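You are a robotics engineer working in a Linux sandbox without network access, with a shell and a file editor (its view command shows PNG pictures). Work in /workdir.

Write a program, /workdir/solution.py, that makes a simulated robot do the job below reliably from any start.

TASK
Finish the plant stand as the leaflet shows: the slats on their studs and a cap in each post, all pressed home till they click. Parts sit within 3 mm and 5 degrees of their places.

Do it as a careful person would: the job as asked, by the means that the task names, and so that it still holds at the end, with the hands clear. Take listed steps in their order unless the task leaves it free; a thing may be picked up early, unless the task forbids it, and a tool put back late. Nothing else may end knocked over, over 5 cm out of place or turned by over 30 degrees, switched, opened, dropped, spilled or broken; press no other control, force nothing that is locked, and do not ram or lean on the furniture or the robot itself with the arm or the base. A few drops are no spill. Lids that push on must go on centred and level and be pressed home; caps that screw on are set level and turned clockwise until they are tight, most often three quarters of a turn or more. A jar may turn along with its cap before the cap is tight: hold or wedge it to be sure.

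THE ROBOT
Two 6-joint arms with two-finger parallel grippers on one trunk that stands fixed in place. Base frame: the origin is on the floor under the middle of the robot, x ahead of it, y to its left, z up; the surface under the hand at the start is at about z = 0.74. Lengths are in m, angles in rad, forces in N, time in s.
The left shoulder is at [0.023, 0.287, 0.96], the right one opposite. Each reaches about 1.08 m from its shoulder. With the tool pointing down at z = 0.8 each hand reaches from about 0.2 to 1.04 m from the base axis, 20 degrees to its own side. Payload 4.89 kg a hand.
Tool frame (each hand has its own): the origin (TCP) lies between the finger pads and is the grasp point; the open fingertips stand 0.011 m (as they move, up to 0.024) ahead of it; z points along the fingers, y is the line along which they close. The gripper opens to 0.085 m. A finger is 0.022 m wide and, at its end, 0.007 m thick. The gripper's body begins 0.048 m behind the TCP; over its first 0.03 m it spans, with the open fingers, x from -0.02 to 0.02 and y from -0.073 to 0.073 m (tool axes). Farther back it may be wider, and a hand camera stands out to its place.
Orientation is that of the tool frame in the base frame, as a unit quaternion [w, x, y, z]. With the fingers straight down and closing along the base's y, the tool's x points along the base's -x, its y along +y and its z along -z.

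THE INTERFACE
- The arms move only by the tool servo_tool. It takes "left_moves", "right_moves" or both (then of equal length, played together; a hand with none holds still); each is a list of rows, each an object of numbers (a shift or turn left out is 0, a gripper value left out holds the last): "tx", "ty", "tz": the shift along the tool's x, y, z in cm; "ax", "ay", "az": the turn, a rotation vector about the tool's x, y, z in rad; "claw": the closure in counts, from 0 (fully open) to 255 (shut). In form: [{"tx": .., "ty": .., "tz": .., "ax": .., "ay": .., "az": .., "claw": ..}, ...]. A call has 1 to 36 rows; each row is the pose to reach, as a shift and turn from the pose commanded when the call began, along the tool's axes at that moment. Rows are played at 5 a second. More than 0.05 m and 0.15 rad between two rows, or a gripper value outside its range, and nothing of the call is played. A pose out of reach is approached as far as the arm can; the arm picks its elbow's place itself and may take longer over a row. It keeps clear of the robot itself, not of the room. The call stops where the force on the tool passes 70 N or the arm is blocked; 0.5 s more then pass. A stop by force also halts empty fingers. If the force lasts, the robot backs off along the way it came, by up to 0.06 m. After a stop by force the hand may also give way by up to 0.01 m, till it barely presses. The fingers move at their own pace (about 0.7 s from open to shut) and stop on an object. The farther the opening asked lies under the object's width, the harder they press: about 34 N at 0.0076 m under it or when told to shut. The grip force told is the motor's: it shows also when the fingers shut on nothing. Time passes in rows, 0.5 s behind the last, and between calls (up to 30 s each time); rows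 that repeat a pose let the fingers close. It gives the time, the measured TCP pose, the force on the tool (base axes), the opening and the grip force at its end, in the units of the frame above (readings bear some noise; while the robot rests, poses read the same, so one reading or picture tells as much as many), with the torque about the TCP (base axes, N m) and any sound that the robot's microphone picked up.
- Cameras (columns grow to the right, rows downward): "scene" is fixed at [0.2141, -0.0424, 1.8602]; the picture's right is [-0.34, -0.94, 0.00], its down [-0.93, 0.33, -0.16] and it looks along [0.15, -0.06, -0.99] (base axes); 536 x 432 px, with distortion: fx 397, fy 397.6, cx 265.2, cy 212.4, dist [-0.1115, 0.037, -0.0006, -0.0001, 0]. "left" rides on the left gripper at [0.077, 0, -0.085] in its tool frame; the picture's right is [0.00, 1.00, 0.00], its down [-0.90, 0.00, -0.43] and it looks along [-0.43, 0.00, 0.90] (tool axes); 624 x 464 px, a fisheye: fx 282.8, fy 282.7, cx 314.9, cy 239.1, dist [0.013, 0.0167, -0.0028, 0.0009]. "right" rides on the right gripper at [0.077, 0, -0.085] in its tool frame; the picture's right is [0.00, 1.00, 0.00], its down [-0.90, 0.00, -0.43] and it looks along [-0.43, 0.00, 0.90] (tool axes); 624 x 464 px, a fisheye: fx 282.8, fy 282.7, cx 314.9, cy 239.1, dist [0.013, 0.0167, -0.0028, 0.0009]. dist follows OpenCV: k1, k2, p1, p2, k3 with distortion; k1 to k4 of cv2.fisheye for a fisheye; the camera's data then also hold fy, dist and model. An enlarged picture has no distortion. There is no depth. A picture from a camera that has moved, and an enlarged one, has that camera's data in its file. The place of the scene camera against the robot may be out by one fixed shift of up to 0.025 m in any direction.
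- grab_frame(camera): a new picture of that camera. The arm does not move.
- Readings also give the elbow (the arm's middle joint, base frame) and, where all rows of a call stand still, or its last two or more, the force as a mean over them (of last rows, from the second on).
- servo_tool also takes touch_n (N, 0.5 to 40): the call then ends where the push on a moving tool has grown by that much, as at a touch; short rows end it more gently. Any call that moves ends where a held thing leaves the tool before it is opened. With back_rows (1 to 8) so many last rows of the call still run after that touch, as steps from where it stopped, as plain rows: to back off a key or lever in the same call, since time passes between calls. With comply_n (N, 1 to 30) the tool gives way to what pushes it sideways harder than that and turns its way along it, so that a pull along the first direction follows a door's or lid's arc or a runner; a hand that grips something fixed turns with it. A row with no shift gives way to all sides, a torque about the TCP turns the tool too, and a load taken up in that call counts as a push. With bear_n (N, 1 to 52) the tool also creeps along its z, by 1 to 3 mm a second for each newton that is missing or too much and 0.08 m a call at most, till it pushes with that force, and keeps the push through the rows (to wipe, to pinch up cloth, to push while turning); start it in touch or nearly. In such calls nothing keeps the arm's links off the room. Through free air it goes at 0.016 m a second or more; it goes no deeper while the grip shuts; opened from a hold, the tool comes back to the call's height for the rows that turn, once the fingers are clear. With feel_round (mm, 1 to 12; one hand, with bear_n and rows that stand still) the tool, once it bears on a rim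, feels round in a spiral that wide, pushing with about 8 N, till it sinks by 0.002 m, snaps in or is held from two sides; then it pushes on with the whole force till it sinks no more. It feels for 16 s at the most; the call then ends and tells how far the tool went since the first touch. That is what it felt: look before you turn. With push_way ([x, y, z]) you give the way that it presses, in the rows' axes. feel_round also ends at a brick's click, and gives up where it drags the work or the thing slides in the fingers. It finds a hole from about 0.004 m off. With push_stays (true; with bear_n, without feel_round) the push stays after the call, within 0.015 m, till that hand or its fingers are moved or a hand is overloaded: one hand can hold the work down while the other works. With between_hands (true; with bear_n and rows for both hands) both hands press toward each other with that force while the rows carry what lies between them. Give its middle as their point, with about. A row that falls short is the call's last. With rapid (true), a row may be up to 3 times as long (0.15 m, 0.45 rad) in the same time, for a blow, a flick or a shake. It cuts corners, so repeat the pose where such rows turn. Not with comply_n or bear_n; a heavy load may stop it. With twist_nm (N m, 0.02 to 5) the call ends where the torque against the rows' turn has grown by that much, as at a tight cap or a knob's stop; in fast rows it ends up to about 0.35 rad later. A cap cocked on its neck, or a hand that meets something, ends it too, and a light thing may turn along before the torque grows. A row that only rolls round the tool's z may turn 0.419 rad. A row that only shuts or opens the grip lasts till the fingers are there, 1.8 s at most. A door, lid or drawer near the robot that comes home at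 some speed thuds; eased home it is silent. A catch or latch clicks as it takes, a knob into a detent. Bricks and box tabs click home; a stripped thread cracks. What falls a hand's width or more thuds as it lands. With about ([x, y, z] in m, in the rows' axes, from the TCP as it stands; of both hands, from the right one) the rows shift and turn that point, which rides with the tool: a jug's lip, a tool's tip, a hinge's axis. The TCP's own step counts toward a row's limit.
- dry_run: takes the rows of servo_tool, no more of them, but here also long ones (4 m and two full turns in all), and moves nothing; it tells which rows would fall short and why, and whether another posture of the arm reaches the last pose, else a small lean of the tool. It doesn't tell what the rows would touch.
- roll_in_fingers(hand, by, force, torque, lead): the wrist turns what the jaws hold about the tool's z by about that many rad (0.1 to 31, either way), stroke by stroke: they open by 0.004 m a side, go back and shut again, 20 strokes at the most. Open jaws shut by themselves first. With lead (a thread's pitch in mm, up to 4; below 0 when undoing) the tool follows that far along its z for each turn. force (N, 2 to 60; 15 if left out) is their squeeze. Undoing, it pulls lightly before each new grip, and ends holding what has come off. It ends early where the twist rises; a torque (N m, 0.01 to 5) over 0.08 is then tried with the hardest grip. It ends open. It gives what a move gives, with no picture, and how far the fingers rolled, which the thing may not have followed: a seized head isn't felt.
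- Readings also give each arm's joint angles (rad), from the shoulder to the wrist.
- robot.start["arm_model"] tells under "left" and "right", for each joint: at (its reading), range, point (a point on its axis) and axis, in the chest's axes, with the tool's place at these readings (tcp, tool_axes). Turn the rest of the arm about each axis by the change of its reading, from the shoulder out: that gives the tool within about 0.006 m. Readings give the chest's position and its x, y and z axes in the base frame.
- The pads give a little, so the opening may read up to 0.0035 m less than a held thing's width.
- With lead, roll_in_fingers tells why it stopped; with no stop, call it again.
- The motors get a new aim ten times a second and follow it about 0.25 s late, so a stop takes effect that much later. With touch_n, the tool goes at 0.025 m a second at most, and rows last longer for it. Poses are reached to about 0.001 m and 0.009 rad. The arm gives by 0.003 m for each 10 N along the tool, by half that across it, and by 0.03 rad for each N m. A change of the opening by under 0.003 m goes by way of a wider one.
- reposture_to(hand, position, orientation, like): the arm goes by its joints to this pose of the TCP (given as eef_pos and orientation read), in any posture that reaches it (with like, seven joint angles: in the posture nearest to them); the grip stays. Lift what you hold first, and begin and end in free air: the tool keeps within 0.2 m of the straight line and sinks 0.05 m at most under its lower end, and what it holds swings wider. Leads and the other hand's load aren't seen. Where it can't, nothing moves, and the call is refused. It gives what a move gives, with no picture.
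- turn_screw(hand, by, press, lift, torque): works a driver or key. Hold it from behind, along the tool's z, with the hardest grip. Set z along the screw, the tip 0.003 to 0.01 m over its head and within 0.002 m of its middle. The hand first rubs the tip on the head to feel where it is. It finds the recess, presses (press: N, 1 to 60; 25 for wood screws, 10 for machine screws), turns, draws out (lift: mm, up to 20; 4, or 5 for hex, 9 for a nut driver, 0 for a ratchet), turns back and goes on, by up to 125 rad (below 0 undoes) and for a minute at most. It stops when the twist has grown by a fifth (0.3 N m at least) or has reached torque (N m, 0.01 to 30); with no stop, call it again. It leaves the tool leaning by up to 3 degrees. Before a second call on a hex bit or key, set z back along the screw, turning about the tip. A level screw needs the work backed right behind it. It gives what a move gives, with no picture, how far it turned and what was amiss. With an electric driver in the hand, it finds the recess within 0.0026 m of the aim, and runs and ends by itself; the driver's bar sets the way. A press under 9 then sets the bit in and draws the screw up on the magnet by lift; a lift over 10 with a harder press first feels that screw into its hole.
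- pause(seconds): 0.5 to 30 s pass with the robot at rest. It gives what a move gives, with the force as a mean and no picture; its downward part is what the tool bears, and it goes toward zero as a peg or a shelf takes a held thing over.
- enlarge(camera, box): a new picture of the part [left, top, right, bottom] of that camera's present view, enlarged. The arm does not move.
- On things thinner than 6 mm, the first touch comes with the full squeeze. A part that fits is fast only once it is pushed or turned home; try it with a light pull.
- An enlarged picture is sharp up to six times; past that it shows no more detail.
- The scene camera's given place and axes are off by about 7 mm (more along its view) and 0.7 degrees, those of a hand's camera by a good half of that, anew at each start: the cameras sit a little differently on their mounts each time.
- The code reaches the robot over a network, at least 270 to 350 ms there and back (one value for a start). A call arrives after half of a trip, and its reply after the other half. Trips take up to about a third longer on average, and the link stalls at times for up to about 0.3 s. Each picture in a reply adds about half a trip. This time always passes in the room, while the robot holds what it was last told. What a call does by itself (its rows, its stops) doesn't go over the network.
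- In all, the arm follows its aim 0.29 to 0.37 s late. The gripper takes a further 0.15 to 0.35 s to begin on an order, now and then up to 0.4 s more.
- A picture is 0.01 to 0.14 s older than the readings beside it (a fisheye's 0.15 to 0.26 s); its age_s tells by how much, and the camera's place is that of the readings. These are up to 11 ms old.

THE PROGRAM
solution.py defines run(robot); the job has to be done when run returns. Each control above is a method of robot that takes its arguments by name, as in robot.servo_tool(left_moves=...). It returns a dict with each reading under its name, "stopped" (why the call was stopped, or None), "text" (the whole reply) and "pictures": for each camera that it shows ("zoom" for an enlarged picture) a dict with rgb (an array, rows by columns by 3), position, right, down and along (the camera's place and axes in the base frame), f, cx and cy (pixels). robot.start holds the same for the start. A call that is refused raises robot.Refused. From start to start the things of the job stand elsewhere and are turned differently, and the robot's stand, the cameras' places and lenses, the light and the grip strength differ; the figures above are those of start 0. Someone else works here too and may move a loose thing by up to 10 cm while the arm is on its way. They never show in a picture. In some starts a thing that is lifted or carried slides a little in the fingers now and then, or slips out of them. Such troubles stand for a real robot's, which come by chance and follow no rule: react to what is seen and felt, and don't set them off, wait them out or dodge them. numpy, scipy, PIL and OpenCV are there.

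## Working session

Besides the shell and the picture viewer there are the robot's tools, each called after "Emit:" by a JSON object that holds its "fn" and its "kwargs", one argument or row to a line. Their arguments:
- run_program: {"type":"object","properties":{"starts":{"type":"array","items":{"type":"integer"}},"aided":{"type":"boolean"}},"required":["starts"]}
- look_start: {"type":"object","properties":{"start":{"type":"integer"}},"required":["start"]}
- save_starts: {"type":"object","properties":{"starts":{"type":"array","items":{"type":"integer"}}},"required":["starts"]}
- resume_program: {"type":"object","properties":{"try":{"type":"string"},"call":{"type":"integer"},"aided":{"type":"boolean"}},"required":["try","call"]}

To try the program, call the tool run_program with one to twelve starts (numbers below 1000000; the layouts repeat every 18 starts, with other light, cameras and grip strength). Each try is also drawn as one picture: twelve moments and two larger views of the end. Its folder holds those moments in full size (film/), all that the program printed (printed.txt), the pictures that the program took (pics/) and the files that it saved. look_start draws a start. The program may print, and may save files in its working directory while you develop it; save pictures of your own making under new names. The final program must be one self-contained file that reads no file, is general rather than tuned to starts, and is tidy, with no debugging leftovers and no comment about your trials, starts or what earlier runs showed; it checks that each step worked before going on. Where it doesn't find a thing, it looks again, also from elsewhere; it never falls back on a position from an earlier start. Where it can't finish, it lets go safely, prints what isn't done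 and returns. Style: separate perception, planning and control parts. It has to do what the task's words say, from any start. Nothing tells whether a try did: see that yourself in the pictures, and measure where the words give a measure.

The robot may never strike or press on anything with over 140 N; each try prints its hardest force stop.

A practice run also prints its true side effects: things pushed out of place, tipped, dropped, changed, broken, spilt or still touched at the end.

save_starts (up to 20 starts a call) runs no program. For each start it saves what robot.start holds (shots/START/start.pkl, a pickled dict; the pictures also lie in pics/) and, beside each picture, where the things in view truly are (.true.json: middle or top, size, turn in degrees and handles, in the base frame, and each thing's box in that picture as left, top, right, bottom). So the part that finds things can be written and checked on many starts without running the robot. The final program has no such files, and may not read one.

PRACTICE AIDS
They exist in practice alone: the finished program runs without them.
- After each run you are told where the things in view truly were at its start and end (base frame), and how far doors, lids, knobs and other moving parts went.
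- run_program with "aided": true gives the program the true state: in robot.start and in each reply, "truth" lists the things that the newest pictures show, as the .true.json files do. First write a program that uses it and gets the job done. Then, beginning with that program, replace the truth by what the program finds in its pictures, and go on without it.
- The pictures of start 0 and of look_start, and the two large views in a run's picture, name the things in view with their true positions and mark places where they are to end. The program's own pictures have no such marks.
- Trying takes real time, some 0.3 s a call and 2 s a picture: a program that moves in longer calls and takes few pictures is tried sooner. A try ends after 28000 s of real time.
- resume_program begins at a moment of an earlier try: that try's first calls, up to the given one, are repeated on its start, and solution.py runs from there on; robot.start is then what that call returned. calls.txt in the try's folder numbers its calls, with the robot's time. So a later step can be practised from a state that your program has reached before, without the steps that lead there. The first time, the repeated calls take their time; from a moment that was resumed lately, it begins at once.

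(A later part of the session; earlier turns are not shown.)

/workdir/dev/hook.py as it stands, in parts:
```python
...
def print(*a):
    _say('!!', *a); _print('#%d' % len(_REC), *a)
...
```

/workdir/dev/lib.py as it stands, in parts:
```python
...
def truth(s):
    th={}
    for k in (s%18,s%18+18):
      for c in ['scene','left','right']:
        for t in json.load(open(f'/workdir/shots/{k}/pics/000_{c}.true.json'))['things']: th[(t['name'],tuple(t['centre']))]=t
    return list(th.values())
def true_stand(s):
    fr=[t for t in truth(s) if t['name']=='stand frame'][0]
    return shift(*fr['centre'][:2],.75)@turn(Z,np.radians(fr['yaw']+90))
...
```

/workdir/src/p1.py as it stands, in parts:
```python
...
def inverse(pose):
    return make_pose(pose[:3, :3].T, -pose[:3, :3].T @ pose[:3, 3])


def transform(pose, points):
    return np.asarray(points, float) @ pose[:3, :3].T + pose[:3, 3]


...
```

```bash
cd /workdir; grep -v measure_part runs/013_start17/log.txt | sed -n 1,130p
```

```text
#0 find_stand 0.88 [482.  40.] 
#18 calibrate n20 mount[-0.4 -1.8  6.4  7.4 -0.2  8.1] typ0.24 z750.1 err[0.5 0.  0.6] yaw0/-90 tilt0/0 
#18 calibrate n19 mount[-0.3 -2.1  6.3  6.  -0.4  7.9] typ0.23 z750.1 err[ 0.5 -0.   0.6] yaw0/-90 tilt0/0 
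#41 calibrate n17 mount[-3.9  2.4  4.   1.8 -5.8 -3.9] typ0.18 z749.7 err[0.3 1.  0.2] yaw-0/-90 tilt0/0 
#41 calibrate n17 mount[-4.   2.3  3.9  0.8 -5.2 -4.8] typ0.17 z749.7 err[0.2 1.  0.2] yaw0/-90 tilt0/0 
#57 find_board [-24.   0.   0.] 
#57 admit slat [ 490.5 -204.3  757.1] ag0.72 True err[0.5 0.7 0.1] yaw-0/-90 tilt0/0 
#57 admit slat [490.  285.6 757.1] ag0.70 True err[0.  0.6 0.1] yaw0/-90 tilt0/0 
#57 admit slat [ 490.2 -333.7  757.5] ag0.67 True err[0.2 1.3 0.5] yaw0/-90 tilt0/0 
#57 admit slat [ 515.1 -276.6  757.4] ag0.77 True err[0.1 0.4 0.4] yaw176/86 tilt0/0 
#57 admit slat [491.9 421.  757.2] ag0.00 True err[1.9 6.  0.2] yaw0/-90 tilt0/0 
#57 admit slat [490.5 350.  757.6] ag0.58 True err[0.5 0.  0.6] yaw-0/-90 tilt0/0 
#57 admit cap [ 440.3 -399.8  757.1] ag0.79 True err[ 0.3  1.2 -0.4] yaw59/-121 tilt0/0 
#57 admit cap [ 292.9 -272.   766.6] ag0.91 True err[-0.1 -0.  -0.9] yaw31/30 tilt0/0 
#57 admit cap [ 541.1 -405.8  757.2] ag0.76 True err[ 0.1  1.2 -0.3] yaw77/-13 tilt0/0 
#57 admit cap [317.3 -28.9 767. ] ag0.88 True err[ 0.3  0.1 -0.5] yaw10/100 tilt0/0 
#57 admit cap [256.8 175.3 753.1] ag0.68 True err[ 0.1 -0.5 -0.3] yaw173/-99 tilt77/77 
#57 admit cap [269.1 440.6 753.1] ag0.63 True err[ 1.1 -0.4 -0.4] yaw162/75 tilt77/77 
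#57 update_parts 6 slats 6 caps (37s)
#62 update_parts 6 slats 6 caps 
#62 plan_transfer === low slat 1 left seat lean0/0 open52 cost0.16 
#66 feel   F5 left0.7 off[-1.5  1.3  0.7] f[-0.1 -0.3  0.4] 
#67 set_opening   0.0 -> 30.0 f[-0.1 -0.7 -0.1] 
#68 feel   F8 left0.9 off[ 0.3 -0.7 -0.9] f[ 0.5 -1.2  0.5] 
#70 measure_held ag0.76/0.81 n147 d[ 0.2 -0.5  0.3 -0.6 -3.2  2.4] err[ 0.2 -1.  -0.7] yaw-0/-90 tilt0/1 
#70 relocate True moved[-0.1 -1.3 -1.4] err[ 0.1 -0.3  0.2] yaw-0/-90 tilt0/0
#73 settle   off[ 0.1  0.6  0.   3.4 -1.2  1.7] bias[ 0.2 -0.2 -0.3] 
#74 feel   F5 left-0.6 off[ 0.5 -0.9 -0.5] f[ 0.2 -0.1 -1.1] 
#75 set_opening   34.4 -> 33.9 f[-0.2  0.6  0.4] 
#80 feel   F5 left0.7 off[1.2 0.4 0.7] f[ 0.   0.2 -0.4] 
      #81 236.7 ['heard: snap']
#81 feel   F20 left17.7 off[-1.3  0.4 17.7] f[0.9 0.3 1.5] 
#86 update_parts 5 slats 6 caps 
#86 plan_transfer === low slat 2 left seat lean0/0 open52 cost0.11 
#90 feel   F5 left0.0 off[0.6 0.1 0. ] f[0.7 1.1 0.3] 
#91 set_opening   0.0 -> 29.5 f[-0.3 -0.6 -0.6] 
#92 feel   F8 left-0.5 off[0.1 0.2 0.5] f[-1.2  0.3 -0.5] 
#94 measure_held ag0.87/0.90 n146 d[-0.5 -0.3 -0.3 -0.1 -5.   0.1] err[-0.3 -0.3 -0.4] yaw-0/-90 tilt0/0 
#94 relocate True moved[0.3 0.1 1.9] err[ 0.3 -0.2  0.2] yaw0/-90 tilt0/0
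#96 settle   off[ 0.1 -0.1 -0.1  3.9  1.3  1.4] bias[ 0.3  0.  -0.1] 
#97 feel   F5 left0.3 off[0.5 0.5 0.3] f[ 0.1 -2.6  0. ] 
#98 set_opening   33.9 -> 34.4 f[ 0.5 -0.7 -0.1] 
#105 feel   F5 left-0.2 off[ 0.2 -0.9 -0.2] f[ 0.  -0.5 -1.1] 
      #106 290.7 ['heard: snap']
#106 feel   F20 left17.9 off[-0.3  0.  17.9] f[-0.1 -0.2  1.2] 
#111 admit cap [656.6 220.2 767.2] ag0.00 False err[393.6  45.2   8.7] yaw0/-99 tilt0/77 
#111 update_parts 4 slats 6 caps 
#111 plan_transfer === low slat 3 left seat lean0/0 open52 cost0.12 
#115 feel   F5 left0.3 off[-0.4  0.2  0.3] f[-0.4  0.2  1. ] 
#116 set_opening   0.0 -> 30.0 f[ 0.7 -0.1  3. ] 
#117 feel   F8 left1.2 off[ 0.3  0.  -1.2] f[ 0.1 -0.1 -1. ] 
#119 measure_held ag0.81/0.92 n146 d[ 0.  -0.3 -0.1  0.2 -1.4 -2. ] err[ 0.2 -0.2  0. ] yaw-0/-90 tilt0/0 
#119 relocate True moved[-0.2 -0.1 -0.6] err[ 0.1 -0.4  0.2] yaw0/-90 tilt0/0
#122 settle   off[ 0.2  0.6  0.3 -3.8  0.2  0.6] bias[ 0.3 -0.1 -0.1] 
#123 feel   F5 left-0.7 off[-0.8 -0.2 -0.7] f[-0.4  0.8 -0.4] 
#124 set_opening   34.4 -> 33.9 f[ 0.9  0.6 -0.4] 
#128 feel   F5 left0.6 off[-0.1  0.3  0.6] f[-0.2  0.2 -0.4] 
      #129 341.4 ['heard: snap']
#129 feel   F20 left18.0 off[ 0.2  0.2 18. ] f[ 1.3 -0.3  1.7] 
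#135 update_parts 3 slats 6 caps 
#135 plan_transfer === high slat 1 right seat lean0/0 open52 cost0.23 
#142 feel   F5 left8.4 off[0.2 1.3 8.4] f[-0.2 -0.1 -0.3] 
!! high slat 1: the fingers met something on their way to the slat
#148 admit slat [ 455.8 -162.8  757.1] ag0.73 True err[0.8 0.2 0.1] yaw1/-89 tilt0/0 
#148 admit cap [ 712.3 -154.1  767.2] ag0.52 False err[171.3 252.9   9.7] yaw-1/-13 tilt0/0 
#148 update_parts 3 slats 6 caps (3s)
#148 plan_transfer === high slat 1 right seat lean0/0 open52 cost0.24 
#154 feel   F5 left1.2 off[ 0.7 -0.3  1.2] f[ 0.4 -0.1  0.4] 
#155 set_opening   0.0 -> 29.7 f[ 0.  -0.1 -0.8] 
#156 feel   F8 left0.9 off[-0.8  0.9 -0.9] f[-0.8 -0.2 -0.9] 
#158 measure_held ag0.72/0.52 n121 d[-0.2 -0.5  0.3 -0.1 -2.1  2.1] err[ 0.3  0.8 -0.9] yaw-180/90 tilt0/0 
#158 relocate True moved[ 0.1  1.1 -1.2] err[0.2 0.7 0.2] yaw-0/-90 tilt0/0
#163 settle   off[-0.6 -0.3  0.3 -2.1 -0.7 -0.6] bias[ 0.1  0.7 -0.8] 
#164 feel   F5 left0.4 off[-0.4 -0.3  0.4] f[-0.8 -1.4 -0.2] 
#165 set_opening   34.1 -> 33.9 f[0.6 0.1 0.4] 
#172 feel   F5 left0.7 off[-0.2  0.6  0.6] f[0.5 1.5 0. ] 
      #173 439.2 ['heard: snap']
#173 feel   F20 left17.1 off[ 0.9 -0.4 17.1] f[ 1.2 -0.3  1.1] 
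#178 admit cap [ 300.3 -278.3  767.2] ag0.00 True err[ 7.3 -6.3 -0.3] yaw0/30 tilt0/0 
#178 update_parts 2 slats 6 caps 
#178 plan_transfer === high slat 2 right seat lean0/0 open52 cost0.16 
#182 feel   F5 left0.5 off[ 1.4 -0.3  0.5] f[-0.1 -1.   0.3] 
#183 set_opening   0.0 -> 30.0 f[ 0.1  0.6 -0.3] 
#184 feel   F8 left0.0 off[-0.6 -0.9  0. ] f[ 0.2  0.  -0.8] 
#186 measure_held ag0.77/0.60 n121 d[-0.1 -0.4  0.5 -0.3 -1.9  7.6] err[-0.   0.5 -1. ] yaw-1/-90 tilt0/0 
#186 relocate True moved[-0.  -0.   0.7] err[0.2 0.7 0.2] yaw0/-90 tilt0/0
#189 settle   off[ 0.   0.3 -0.5  1.7 -5.2  3.6] bias[ 0.2  0.6 -0.8] 
#190 feel   F5 left-0.1 off[ 0.1 -0.  -0.1] f[ 0.2  0.5 -0.5] 
#191 set_opening   34.4 -> 34.5 f[-0.9  1.5 -0.7] 
#195 feel   F5 left0.8 off[-0.4 -0.8  0.8] f[ 0.1 -0.1 -0.8] 
      #196 491.6 ['heard: snap']
#196 feel   F20 left17.3 off[ 0.2  0.7 17.3] f[0.1 0.4 1. ] 
#201 update_parts 1 slats 6 caps 
#201 plan_transfer === high slat 3 None (6s)
!! high slat 3: there is no way to take that slat
#211 update_parts 1 slats 6 caps 
#211 plan_transfer === high slat 3 None (6s)
!! high slat 3: there is no way to take that slat
#221 update_parts 1 slats 6 caps 
#221 plan_transfer === high slat 3 None (6s)
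!! high slat 3: there is no way to take that slat
#231 update_parts 1 slats 6 caps 
#231 plan_transfer === high slat 3 None (6s)
!! high slat 3: there is no way to take that slat
#240 update_parts 1 slats 6 caps 
#240 plan_transfer === high slat 3 None (6s)
!! high slat 3: there is no way to take that slat
#250 update_parts 1 slats 6 caps 
#250 plan_transfer === high slat 3 None (6s)
!! high slat 3: there is no way to take that slat
#260 update_parts 1 slats 6 caps 
#260 plan_transfer === high slat 3 None (7s)
!! high slat 3: there is no way to take that slat
#270 update_parts 1 slats 6 caps 
#270 plan_transfer === high slat 3 None (7s)
!! high slat 3: there is no way to take that slat
#275 update_parts 1 slats 6 caps 
#275 plan_transfer === high slat 3 None (6s)
!! high slat 3: there is no way to take that slat
#280 update_parts 1 slats 6 caps 
#280 plan_transfer === high slat 3 None (6s)
!! high slat 3: there is no way to take that slat
#290 update_parts 1 slats 6 caps 
#290 plan_transfer === high slat 3 None (6s)
!! high slat 3: there is no way to take that slat
#300 update_parts 1 slats 6 caps 
#300 plan_transfer === high slat 3 None (6s)
!! high slat 3: there is no way to take that slat
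#313 update_parts 1 slats 6 caps 
#313 plan_transfer === cap 1 right stage[556. 321.] lean7/7 open47 cost2.10 (13s)
```

```bash
cd /workdir; awk '/^#1[3-9][0-9] |^#20[0-9] |^!!/' runs/013_start17/log.txt | grep -E "slat|!!" | head -70
```

```text
#135 measure_part    slat [ 490.5 -204.3  757.1] ag0.85/0.99 n334 [ 490.4 -204.2] z757.1 tilt0 err[0.4 0.8 0.1] yaw0/-90 tilt0/0 
#135 measure_part    slat [ 490.5 -204.3  757.1] ag0.85/0.99 n334 [ 490.4 -204.2] z757.1 tilt0 err[0.4 0.8 0.1] yaw0/-90 tilt0/0 
#135 measure_part    slat [ 515.1 -276.6  757.4] ag0.93/1.00 n334 [ 515.4 -276.1] z757.2 tilt0 err[0.4 0.9 0.2] yaw176/86 tilt0/0 
#135 measure_part    slat [ 490.2 -333.7  757.5] ag0.85/1.00 n332 [ 490.6 -334.1] z757.1 tilt0 err[0.6 0.9 0.1] yaw-0/-90 tilt0/0 
#135 update_parts 3 slats 6 caps 
#135 plan_transfer === high slat 1 right seat lean0/0 open52 cost0.23 
!! high slat 1: the fingers met something on their way to the slat
#148 measure_part    slat [ 515.4 -276.1  757.2] ag0.97/1.00 n334 [ 515.3 -276.1] z757.2 tilt0 err[0.3 0.9 0.2] yaw176/86 tilt0/0 
#148 measure_part    slat [ 515.4 -276.1  757.2] ag0.97/1.00 n334 [ 515.3 -276.1] z757.2 tilt0 err[0.3 0.9 0.2] yaw176/86 tilt0/0 
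#148 measure_part    slat [ 490.6 -334.1  757.1] ag0.87/1.00 n356 [ 490.4 -334.1] z757.0 tilt0 err[ 0.4  0.9 -0. ] yaw-0/-90 tilt0/0 
#148 measure_part    slat [ 489.8 -204.5  757.1] ag0.13/0.00 n260 [ 509.9 -198.4] z756.1 tilt154 err[ 54.9 -35.4  -0.9] yaw1/-89 tilt154/0 
#148 measure_part    slat [ 453.3 -166.2  757.2] ag0.73/1.00 n278 [ 455.8 -162.8] z757.1 tilt0 err[0.8 0.2 0.1] yaw1/-89 tilt0/0 
#148 admit slat [ 455.8 -162.8  757.1] ag0.73 True err[0.8 0.2 0.1] yaw1/-89 tilt0/0 
#148 update_parts 3 slats 6 caps (3s)
#148 plan_transfer === high slat 1 right seat lean0/0 open52 cost0.24 
#178 measure_part    slat [ 490.4 -334.1  757. ] ag0.98/1.00 n356 [ 490.3 -334.3] z757.1 tilt0 err[0.3 0.7 0.1] yaw0/-90 tilt0/0 
#178 measure_part    slat [ 490.4 -334.1  757. ] ag0.98/1.00 n356 [ 490.3 -334.3] z757.1 tilt0 err[0.3 0.7 0.1] yaw0/-90 tilt0/0 
#178 measure_part    slat [ 455.8 -162.8  757.1] ag0.80/0.00 n60 [ 455.9 -169.8] z758.8 tilt109 err[ 0.9 -6.8  1.8] yaw1/-89 tilt109/0 
#178 update_parts 2 slats 6 caps 
#178 plan_transfer === high slat 2 right seat lean0/0 open52 cost0.16 
#201 measure_part    slat [ 455.9 -169.8  758.8] ag0.72/1.00 n340 [ 455.9 -163. ] z756.9 tilt0 err[ 0.9  0.  -0.1] yaw1/-89 tilt0/0 
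#201 measure_part    slat [ 455.9 -169.8  758.8] ag0.72/1.00 n340 [ 455.9 -163. ] z756.9 tilt0 err[ 0.9  0.  -0.1] yaw1/-89 tilt0/0 
#201 update_parts 1 slats 6 caps 
#201 plan_transfer === high slat 3 None (6s)
!! high slat 3: there is no way to take that slat
#206 measure_part    slat [ 455.9 -163.   756.9] ag0.69/0.97 n315 [ 455.8 -162.7] z757.0 tilt0 err[0.8 0.3 0. ] yaw1/-89 tilt0/0 
#209 measure_part    slat [ 455.9 -163.   756.9] ag0.58/0.80 n493 [ 455.8 -162.7] z757.1 tilt0 err[0.8 0.3 0.1] yaw1/-89 tilt0/0 
!! high slat 3: there is no way to take that slat
!! high slat 3: there is no way to take that slat
!! high slat 3: there is no way to take that slat
!! high slat 3: there is no way to take that slat
!! high slat 3: there is no way to take that slat
!! high slat 3: there is no way to take that slat
!! high slat 3: there is no way to take that slat
!! high slat 3: there is no way to take that slat
!! high slat 3: there is no way to take that slat
!! high slat 3: there is no way to take that slat
!! high slat 3: there is no way to take that slat
!! Not mounted: high slat 3
```

```bash
cd /workdir; cat dev/pp.py; python3 dev/pp.py 013_start17 133 149 3
```

```text
from lib import *
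# list the pictures of a run with call numbers and tool poses
run=sys.argv[1]; a,b=int(sys.argv[2]),int(sys.argv[3])
calls=[l.split() for l in open(f'/workdir/runs/{run}/calls.txt')]
pc=[int(c[0]) for c in calls if c[3] in('grab_frame','enlarge')]
out=[]
for n,f in zip(pc,run_pics(run)[3:]):
    if a<=n<=b:
        t=View(load_pic(f)).reported@inverse(CAMERA_MOUNT); out.append(f)
        print(n,os.path.basename(f),t[:3,3].round(3),'z',t[:3,2].round(2),'y',t[:3,1].round(2))
if len(sys.argv)>4:
    k=int(sys.argv[4]); w=1860//k; ims=[Image.open(f) for f in out]; ims=[i.resize((w,w*i.height//i.width)) for i in ims]
    W=Image.new('RGB',(w*k,max(i.height for i in ims)*((len(ims)+k-1)//k)))
    for j,i in enumerate(ims): W.paste(i,((j%k)*w,(j//k)*max(i.height for i in ims)))
    W.save('/tmp/a.png')
133 165_zoom.png [ 0.485 -0.171  0.903] z [ 0.15 -0.15 -0.98] y [-0.48  0.85 -0.21]
135 167_zoom.png [ 0.515 -0.206  0.906] z [-0.15  0.16 -0.98] y [-0.99 -0.01  0.15]
137 170_right.png [ 0.49  -0.205  0.825] z [ 0.  0. -1.] y [-0.01  1.    0.  ]
145 178_zoom.png [ 0.537 -0.277  0.905] z [ 0.  0. -1.] y [0. 1. 0.]
148 182_zoom.png [ 0.537 -0.295  0.904] z [-0.21  0.   -0.98] y [ 0.85 -0.5  -0.19]
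```

View /tmp/a.png

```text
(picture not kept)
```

```bash
cd /workdir; for s in 16 1 11; do echo "== $s"; grep -E "plan_transfer|!!|heard|measure_held|relocate" runs/013_start$s/log.txt | cut -c1-150 | awk '/heard: snap/{next} {print}' ; done | head -170
```

```text
== 16
#63 plan_transfer === low slat 1 left seat lean0/0 open52 cost0.27 
#70 measure_held ag0.91/0.90 n122 d[-0.4 -0.7  0.1 -0.4 -1.8  3.4] err[-0.4 -0.9  0.3] yaw0/-90 tilt1/1 
#70 relocate True moved[-1.4 -0.9 -2.3] err[-0.4 -0.1  0. ] yaw-0/-90 tilt0/0
#85 plan_transfer === low slat 2 left seat lean0/0 open52 cost0.24 
#93 measure_held ag0.91/0.90 n120 d[-0.1 -0.3 -0.  -0.2 -2.9 -0.2] err[-0.1 -0.6  0.3] yaw-0/-90 tilt0/0 
#93 relocate True moved[-0.1 -0.3 -0.2] err[-0.5 -0.4  0. ] yaw-0/-90 tilt0/0
#108 plan_transfer === low slat 3 left seat lean0/0 open52 cost0.24 
#116 measure_held ag0.83/0.94 n120 d[ 0.3 -0.1 -0.2  0.2 -3.3  0.6] err[-0.6 -0.1 -0. ] yaw-0/-90 tilt0/0 
#116 relocate True moved[ 0.1 -0.2 -1.5] err[-0.4 -0.5  0. ] yaw-0/-90 tilt0/0
#133 plan_transfer === high slat 1 right seat lean0/0 open52 cost0.25 
#142 measure_held ag0.83/0.92 n120 d[ 0.1 -0.3  0.   0.  -2.9 -1.7] err[ 0.7  0.5 -0.9] yaw-0/-90 tilt0/0 
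#142 relocate True moved[1.1 1.1 4. ] err[0.8 0.6 0. ] yaw0/-90 tilt0/0
#159 plan_transfer === high slat 2 right seat lean0/0 open52 cost0.17 
#166 measure_held ag0.77/0.71 n120 d[ 0.1 -0.4  0.3 -0.2 -1.8 -1.1] err[ 0.5 -0.5 -1.4] yaw1/-89 tilt0/1 
#166 relocate True moved[-0.5 -0.1 -0.2] err[0.2 0.5 0. ] yaw0/-90 tilt0/0
#180 plan_transfer === high slat 3 right seat lean0/0 open52 cost0.22 
#187 measure_held ag0.86/0.92 n119 d[ 0.1 -0.4 -0.2  0.1 -2.2  1.4] err[ 0.6 -0.  -0.4] yaw0/-90 tilt0/0 
#187 relocate True moved[0.3 0.1 0.3] err[0.5 0.6 0. ] yaw0/-90 tilt0/0
#205 plan_transfer === cap 1 right seat lean12/12 open47 cost2.25 
#217 measure_held ag0.85/0.00 n51 d[ 0.   0.   0.3  0.2 -1.7 -1.3] err[ 0.9  0.3 -0.6] yaw90/-180 tilt0/0 
#217 relocate True moved[ 0.6  0.2 -1.1] err[1.1 0.8 0. ] yaw0/-90 tilt0/0
#238 plan_transfer === cap 2 left seat lean6/6 open47 cost0.96 
#248 measure_held ag0.88/0.00 n53 d[ 0.1 -0.  -0.2 -0.2  0.1  1. ] err[ 0.3  0.3 -0.1] yaw90/-90 tilt0/0 
#248 relocate True moved[-0.2 -0.5  0.4] err[0.9 0.3 0. ] yaw0/-90 tilt0/0
#282 plan_transfer === cap 3 right stage[ 504.6 -289. ] lean18/18 open44 cost1.90 (14s)
#302 plan_transfer === cap 3 right stage[ 504.6 -289. ] lean47/30 open47 cost1.94 
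#319 plan_transfer === cap 3 right seat lean0/0 open47 cost0.40 
#327 measure_held ag0.82/0.00 n53 d[ 1.4 -0.   0.  -0.3  0.2  1.9] err[ 0.4  0.6 -0.5] yaw-0/89 tilt0/1 
#327 relocate True moved[0.2 0.1 0.3] err[1.  0.4 0. ] yaw0/-90 tilt0/0
#353 plan_transfer === cap 4 right stage[ 464.6 -289.1] lean17/60 open32 cost3.20 
#375 plan_transfer === cap 4 right seat lean0/0 open47 cost0.43 
#384 measure_held ag0.88/0.00 n53 d[ 0.2  0.  -0.1 -0.2 -0.7  0.8] err[ 0.5  1.  -0.5] yaw90/90 tilt0/0 
#384 relocate True moved[-0.2  0.5 -1.1] err[0.9 0.9 0. ] yaw0/-90 tilt0/0
#409 plan_transfer === cap 5 right seat lean0/0 open47 cost0.32 
#417 measure_held ag0.87/0.00 n52 d[-0.3 -0.1 -0.1  0.4 -0.  -2.2] err[ 1.4  0.1 -1. ] yaw90/91 tilt0/0 
#417 relocate True moved[-0.  -0.4  0. ] err[0.8 0.5 0. ] yaw0/-90 tilt0/0
#436 plan_transfer === cap 6 left seat lean6/6 open47 cost2.29 (7s)
#446 measure_held ag0.50/0.00 n55 d[ 0.  -0.  -0.1 -0.1 -0.1  0.3] err[-0.8  0.4 -0.6] yaw90/0 tilt0/0 
#446 relocate True moved[-1.3 -0.5 -3.1] err[-0.4 -0.   0. ] yaw-0/-90 tilt0/0
!! All slats and caps have clicked home.
== 1
#60 plan_transfer === low slat 1 left seat lean0/0 open52 cost0.31 
#69 measure_held ag0.85/0.88 n124 d[ 0.1 -0.3  0.2 -0.1 -2.6 -4.5] err[-0.4 -0.   0.4] yaw0/90 tilt0/0 
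#69 relocate True moved[-0.5  0.1  1.7] err[0.1 0.  0.7] yaw0/-90 tilt0/0
#86 plan_transfer === low slat 2 left seat lean0/0 open52 cost0.04 
#95 measure_held ag0.88/0.90 n120 d[-0.1 -0.4  0.  -0.2 -2.6  0.5] err[-0.5  0.1  0.5] yaw-180/-90 tilt0/0 
#95 relocate True moved[-0.2  0.  -0.1] err[-0.1  0.   0.7] yaw0/-90 tilt0/0
#112 plan_transfer === low slat 3 left seat lean0/0 open52 cost0.14 
#120 measure_held ag0.84/0.90 n120 d[ 0.3 -0.3  0.1  0.1 -1.7 -0.6] err[ 0.1 -0.1  0.3] yaw0/-90 tilt0/0 
#120 relocate True moved[ 0.2  0.1 -0.9] err[0.1 0.1 0.7] yaw0/-90 tilt0/0
#140 plan_transfer === high slat 1 right seat lean0/0 open52 cost0.24 
#151 measure_held ag0.85/0.88 n120 d[ 0.  -0.1 -0.2  0.2 -2.4 -1.1] err[ 0.8 -0.3  0.3] yaw0/-90 tilt0/0 
#151 relocate True moved[ 1.  -0.1 -0.3] err[ 1.1 -0.   0.7] yaw0/-90 tilt0/0
#169 plan_transfer === high slat 2 right seat lean0/0 open52 cost0.86 
#178 measure_held ag0.78/0.69 n125 d[ 0.1 -0.5  0.1 -0.3 -0.3  2.6] err[ 1.3 -0.3 -0.3] yaw-0/-90 tilt0/0 
#178 relocate True moved[-0.2  0.1  0.2] err[0.9 0.1 0.7] yaw0/-90 tilt0/0
#186 measure_held ag0.74/0.69 n125 d[ 0.2  0.1  0.  -0.1 -0.6 -0.3] err[ 1.1 -0.3 -0.1] yaw0/-90 tilt0/0 
#186 relocate True moved[-0.1 -0.1 -0.6] err[ 0.8 -0.   0.7] yaw0/-90 tilt0/0
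#205 plan_transfer === high slat 3 right seat lean0/0 open52 cost0.13 
#215 measure_held ag0.87/0.88 n119 d[ 0.2 -0.4 -0.2 -0.  -0.3  0.1] err[ 1.2 -0.9 -0.5] yaw0/-90 tilt0/0 
#215 relocate True moved[ 0.1 -0.1  0.2] err[ 0.9 -0.1  0.7] yaw0/-90 tilt0/0
#234 plan_transfer === cap 1 left seat lean6/6 open47 cost1.02 
#242 measure_held ag0.85/0.00 n53 d[ 0.1  0.   0.3 -0.2 -0.9  0.4] err[ 0.5 -0.1 -0.1] yaw-0/-90 tilt0/1 
#242 relocate True moved[-0.2  0.2  1.3] err[0.7 0.1 0.7] yaw0/-90 tilt0/0
#261 plan_transfer === cap 2 left seat lean0/0 open47 cost0.16 
#272 measure_held ag0.87/0.00 n53 d[ 0.3 -0.1 -0.1  0.4 -0.3 -2.4] err[ 0.8 -0.3  0.1] yaw90/-180 tilt0/0 
#272 relocate True moved[0.1 0.3 1.4] err[0.8 0.3 0.7] yaw0/-90 tilt0/0
#294 plan_transfer === cap 3 right seat lean18/18 open47 cost2.93 
#304 measure_held ag0.90/0.00 n60 d[-0.1 -0.2  0.1  0.5  0.4 -2.7] err[ 1.1 -0.2 -0.3] yaw90/0 tilt0/0 
#304 relocate True moved[-0.  -0.4 -1.6] err[ 0.8 -0.1  0.7] yaw0/-90 tilt0/0
#324 plan_transfer === cap 4 right seat lean0/0 open47 cost0.52 
#333 measure_held ag0.85/0.00 n51 d[ 0.8  0.2  0.1 -0.6 -0.1  2.5] err[ 0.6 -0.4 -0.1] yaw0/90 tilt0/1 
#333 relocate True moved[ 0.1 -0.2  0.1] err[ 0.8 -0.2  0.7] yaw0/-90 tilt0/0
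#358 plan_transfer === cap 5 right seat lean6/6 open47 cost1.23 
#366 measure_held ag0.87/0.00 n60 d[-0.1 -0.1  0.   0.2 -0.8 -1.5] err[ 1.6 -0.5 -0.5] yaw90/90 tilt0/0 
#366 relocate True moved[-0.1  0.1 -0.3] err[ 0.7 -0.2  0.7] yaw0/-90 tilt0/0
#387 plan_transfer === cap 6 right seat lean0/0 open47 cost0.14 
#394 measure_held ag1.00/0.00 n63 d[-0.1  0.1 -0.2  0.2  0.  -1.3] err[1.3 0.  0.6] yaw0/0 tilt0/0 
#394 relocate True moved[-0.1 -0.3 -0.9] err[ 0.6 -0.4  0.7] yaw0/-90 tilt0/0
!! All slats and caps have clicked home.
== 11
#60 plan_transfer === low slat 1 left seat lean0/0 open52 cost1.00 
#68 measure_held ag0.71/0.50 n108 d[ 0.  -0.3  3.7 -0.1 24.2  1.1] err[-0.2  0.2 -3.3] yaw-45/-135 tilt2/1 
#68 relocate True moved[-1.5 -0.3 -1.8] err[-0.1 -0.2 -0. ] yaw-45/-135 tilt0/0
#85 plan_transfer === low slat 2 left seat lean18/18 open52 cost1.73 
#94 measure_held ag0.78/0.50 n108 d[-0.  -0.1  0.1 -0.3 -2.3 -1.8] err[ 0.  -0.1 -0.1] yaw-45/-134 tilt0/0 
#94 relocate True moved[ 1.1 -0.5  3.9] err[ 0.3 -1.3 -0. ] yaw-45/-135 tilt0/0
#108 plan_transfer === low slat 3 left seat lean12/12 open52 cost1.35 
#115 measure_held ag0.75/0.50 n110 d[ 0.2 -0.3  0.3 -0.3 -3.2  1.9] err[ 0.5 -0.5  0.2] yaw-45/-135 tilt0/0 
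#115 relocate True moved[-0.3  1.3 -2.2] err[ 1.  -0.2 -0. ] yaw-45/-135 tilt0/0
#133 plan_transfer === high slat 1 right seat lean0/0 open52 cost0.03 
#141 measure_held ag0.66/0.83 n145 d[ 0.3 -0.5 -0.2 -0.1 -5.6  3.1] err[ 0.9 -1.3 -0.2] yaw-45/-135 tilt0/0 
#141 relocate True moved[ 0.6 -0.6  0.6] err[ 1.  -1.1 -0. ] yaw-45/-135 tilt0/0
#156 plan_transfer === high slat 2 right seat lean27/0 open52 cost0.90 
#163 measure_held ag0.61/0.58 n148 d[-0.2 -0.6  0.6  0.1 -0.4  2. ] err[ 0.6 -1.1 -0.6] yaw-45/-135 tilt0/0 
#163 relocate True moved[ 0.2  0.1 -0.6] err[ 1.2 -1.1 -0. ] yaw-45/-135 tilt0/0
#180 plan_transfer === high slat 3 right seat lean0/0 open52 cost0.05 
#188 measure_held ag0.67/0.79 n122 d[ 0.8 -0.3  0.2 -0.1 -8.8 -1.6] err[ 0.1 -0.4 -1.7] yaw-45/-135 tilt0/0 
#188 relocate True moved[-0.1  0.2  1. ] err[ 1.3 -0.9 -0. ] yaw-45/-135 tilt0/0
#207 plan_transfer === cap 1 left seat lean30/30 open47 cost3.72 
#216 measure_held ag0.82/0.00 n50 d[-0.3 -0.1  0.   0.4  0.1 -2.4] err[-0.1 -0.1 -0.4] yaw-45/135 tilt0/1 
#216 relocate True moved[-0.8 -0.2  0.7] err[ 0.6 -0.5 -0. ] yaw-45/-135 tilt0/0
#235 plan_transfer === cap 2 left seat lean0/0 open47 cost0.37 
!! cap 2: the cap was not gripped squarely or does not come free
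#246 plan_transfer === cap 2 left seat lean0/0 open39 cost0.69 
#254 measure_held ag0.87/0.00 n54 d[ 0.   0.2  0.   0.1 -0.5 -0.7] err[ 0.2 -0.5  0.1] yaw45/-45 tilt0/0 
#254 relocate True moved[ 0.1  0.2 -0.8] err[ 0.8 -0.5 -0. ] yaw-45/-135 tilt0/0
#275 plan_transfer === cap 3 right seat lean12/12 open47 cost1.85 
#284 measure_held ag0.92/0.00 n59 d[-0.2  0.  -0.   0.3 -0.6 -2.3] err[ 1.7 -1.3 -0.7] yaw45/-135 tilt0/0 
#284 relocate True moved[ 1.   0.1 -0.8] err[ 1.6 -1.2 -0. ] yaw-45/-135 tilt0/0
#304 plan_transfer === cap 4 right stage[606.2  16. ] lean41/36 open47 cost2.15 (3s)
#320 plan_transfer === cap 4 right seat lean0/0 open47 cost0.75 
#329 measure_held ag0.90/0.00 n58 d[-0.5  0.1  0.1  0.2 -0.8 -1.6] err[ 1.  -1.4  0.1] yaw45/-135 tilt0/0 
#329 relocate True moved[-0.1 -0.2  0.5] err[ 1.5 -1.2 -0. ] yaw-45/-135 tilt0/0
#346 plan_transfer === cap 5 left stage[ 577.8 -351.7] lean35/42 open47 cost3.79 
#367 plan_transfer === cap 5 right seat lean0/0 open47 cost0.13 
#375 measure_held ag0.83/0.00 n51 d[-0.1 -0.1 -0.2  0.3 -0.4 -1.2] err[ 1.3 -0.7 -0.1] yaw46/135 tilt0/0 
#375 relocate True moved[ 2.8  0.1 10.8] err[ 1.5 -1.2 -0. ] yaw-44/-134 tilt0/0
#407 plan_transfer === cap 6 left seat lean12/12 open47 cost2.36 
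#417 measure_held ag0.93/0.00 n60 d[-0.4 -0.1 -0.1  0.3 -0.3 -2.7] err[ 0.5  0.  -0.6] yaw-44/45 tilt0/1 
#417 relocate True moved[-0.8 -0.5 -1.1] err[ 0.5 -1.  -0. ] yaw-44/-134 tilt0/0
!! All slats and caps have clicked home.
```

```bash
cd /workdir; cat > dev/mv.py <<'E'
from lib import *
# jumps of loose parts that the hands did not cause
for run in sys.argv[1:]:
    start,R,L=pickle.load(open(f'/workdir/runs/{run}/rec.pkl','rb')); s=int(run.split('start')[1]); st=true_stand(s)
    known=[(t['name'],np.array(t['centre'])) for t in truth(s) if 'slat' in t['name'] or 'cap' in t['name']]
    for i,(n,a,r) in enumerate(R):
        if not isinstance(r,dict) or not r.get('truth') or not r.get('pictures'): continue
        for t in r['truth']:
            if ('slat' in t['name'] or 'cap' in t['name']) and t['centre'][2]<.80:
                c=np.array(t['centre']); d=[np.linalg.norm(c-k) if nm==t['name'] else 9 for nm,k in known]
                if min(d)>.006 and min(np.linalg.norm(c-r[h+'_eef_pos']) for h in('left','right'))>.03:
                    print(run,i+1,t['name'],(transform(inverse(st),c)*1000).round(),'yaw',t['yaw'],'tilt',t['tilt'],'nearest',(transform(inverse(st),known[np.argmin(d)][1])*1000).round(),round(min(d)*1000)); known.append((t['name'],c))
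E
python3 dev/mv.py $(ls runs | grep -E "^01[23]_"); ls runs
```

```text
003_start5
004_start16
005_start0
006_start0
007_start0
008_start0
009_start1
009_start16
009_start5
009_start6
010_start0
011_start11
011_start16
011_start17
011_start2
011_start21
011_start24
011_start26
011_start33
011_start4
011_start5
011_start7
011_start9
012_start16
012_start17
012_start5
012_start6
013_start1
013_start11
013_start16
013_start17Traceback (most recent call last):
  File "/workdir/dev/mv.py", line 11, in <module>
    if min(d)>.006 and min(np.linalg.norm(c-r[h+'_eef_pos']) for h in('left','right'))>.03:
                       ~~~^^^^^^^^^^^^^^^^^^^^^^^^^^^^^^^^^^^^^^^^^^^^^^^^^^^^^^^^^^^^
  File "/workdir/dev/mv.py", line 11, in <genexpr>
    if min(d)>.006 and min(np.linalg.norm(c-r[h+'_eef_pos']) for h in('left','right'))>.03:
                                            ~^^^^^^^^^^^^^^
KeyError: 'left_eef_pos'
```

```bash
cd /workdir; python3 - <<'E'
p='dev/mv.py'; s=open(p).read()
s=s.replace("    for i,(n,a,r) in enumerate(R):\n","    rd=dict(start)\n    for i,(n,a,r) in enumerate(R):\n        if isinstance(r,dict): rd.update(r)\n").replace("r[h+'_eef_pos']","rd[h+'_eef_pos']")
open(p,'w').write(s)
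E
python3 dev/mv.py $(ls runs | grep -E "^01[23]_")
```

```text
012_start16 306 square tube cap [-89. 281.  12.] yaw 0.0 tilt 77 nearest [-176.  370.   11.] 124
012_start16 420 square tube cap [  38. -280.   11.] yaw 1.0 tilt 0 nearest [ -28. -433.    1.] 167
012_start17 64 wooden slat [-69. 223.   7.] yaw -90.0 tilt 0 nearest [ 10. 245.   7.] 82
012_start17 112 wooden slat [ -4. 322.   7.] yaw -90.0 tilt 0 nearest [ 10. 310.   7.] 18
012_start17 179 wooden slat [ -7. 242.   7.] yaw -90.0 tilt 0 nearest [ 10. 245.   7.] 17
012_start17 220 wooden slat [  -4. -239.    7.] yaw -90.0 tilt 0 nearest [  10. -245.    7.] 15
012_start17 253 wooden slat [  -4. -321.    7.] yaw 90.0 tilt 0 nearest [  35. -317.    7.] 39
012_start17 297 wooden slat [-164.  201.    7.] yaw 0.0 tilt 0 nearest [-69. 223.   7.] 98
012_start17 502 square tube cap [ 75. 272.  12.] yaw -1.0 tilt 77 nearest [-206.  399.    2.] 309
012_start17 525 square tube cap [ 77. 281.  11.] yaw -180.0 tilt 0 nearest [ 75. 272.  12.] 9
012_start17 615 square tube cap [-77. 280.  12.] yaw -91.0 tilt 77 nearest [ 75. 272.  12.] 152
012_start17 646 square tube cap [-163.   41.   11.] yaw 90.0 tilt 0 nearest [-217.  135.    2.] 109
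012_start5 337 square tube cap [-171.  119.   12.] yaw -90.0 tilt 77 nearest [-181.  120.   11.] 10
012_start5 354 square tube cap [-85. 282.  11.] yaw 180.0 tilt 0 nearest [-127.  240.   11.] 59
012_start5 412 square tube cap [  76. -286.   12.] yaw 180.0 tilt 77 nearest [-219. -253.    2.] 297
012_start5 441 square tube cap [-164. -285.   12.] yaw 91.0 tilt 77 nearest [-219. -253.    2.] 64
012_start5 460 square tube cap [  81. -280.   12.] yaw -91.0 tilt 77 nearest [  76. -286.   12.] 8
012_start5 513 square tube cap [-112. -375.   11.] yaw -139.0 tilt 180 nearest [-164. -285.   12.] 104
012_start5 539 square tube cap [  37. -285.   12.] yaw 90.0 tilt 77 nearest [  76. -286.   12.] 39
012_start5 557 square tube cap [ -83. -279.   11.] yaw 91.0 tilt 0 nearest [-164. -285.   12.] 81
012_start6 329 square tube cap [-84. 279.  11.] yaw 135.0 tilt 0 nearest [-25. 397.  11.] 132
012_start6 342 square tube cap [-93. 205.  11.] yaw 135.0 tilt 0 nearest [-84. 279.  11.] 75
013_start11 243 square tube cap [-75. 485.   1.] yaw 104.0 tilt 0 nearest [-138.  446.    1.] 74
013_start11 318 square tube cap [-163.   -1.   11.] yaw -136.0 tilt 0 nearest [-151. -129.   11.] 129
013_start11 365 square tube cap [  76. -280.   11.] yaw 136.0 tilt 0 nearest [-151. -129.   11.] 273
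013_start16 299 square tube cap [  75. -273.   12.] yaw -90.0 tilt 77 nearest [ -28. -433.    1.] 191
013_start16 316 square tube cap [  74. -280.   11.] yaw 90.0 tilt 0 nearest [  75. -273.   12.] 7
013_start16 372 square tube cap [  34. -280.   11.] yaw 0.0 tilt 0 nearest [  74. -280.   11.] 40
013_start17 145 wooden slat [ -25. -203.    7.] yaw -89.0 tilt 0 nearest [  10. -245.    7.] 55
013_start17 330 square tube cap [ 76. 274.  12.] yaw 0.0 tilt 77 nearest [-206.  399.    2.] 309
013_start17 348 square tube cap [ 76. 283.  11.] yaw 180.0 tilt 0 nearest [ 76. 274.  12.] 9
013_start17 393 square tube cap [-77. 282.  12.] yaw -90.0 tilt 77 nearest [ 76. 283.  11.] 153
013_start17 416 square tube cap [-163.   40.   11.] yaw 90.0 tilt 0 nearest [-163.  -69.   11.] 109
```

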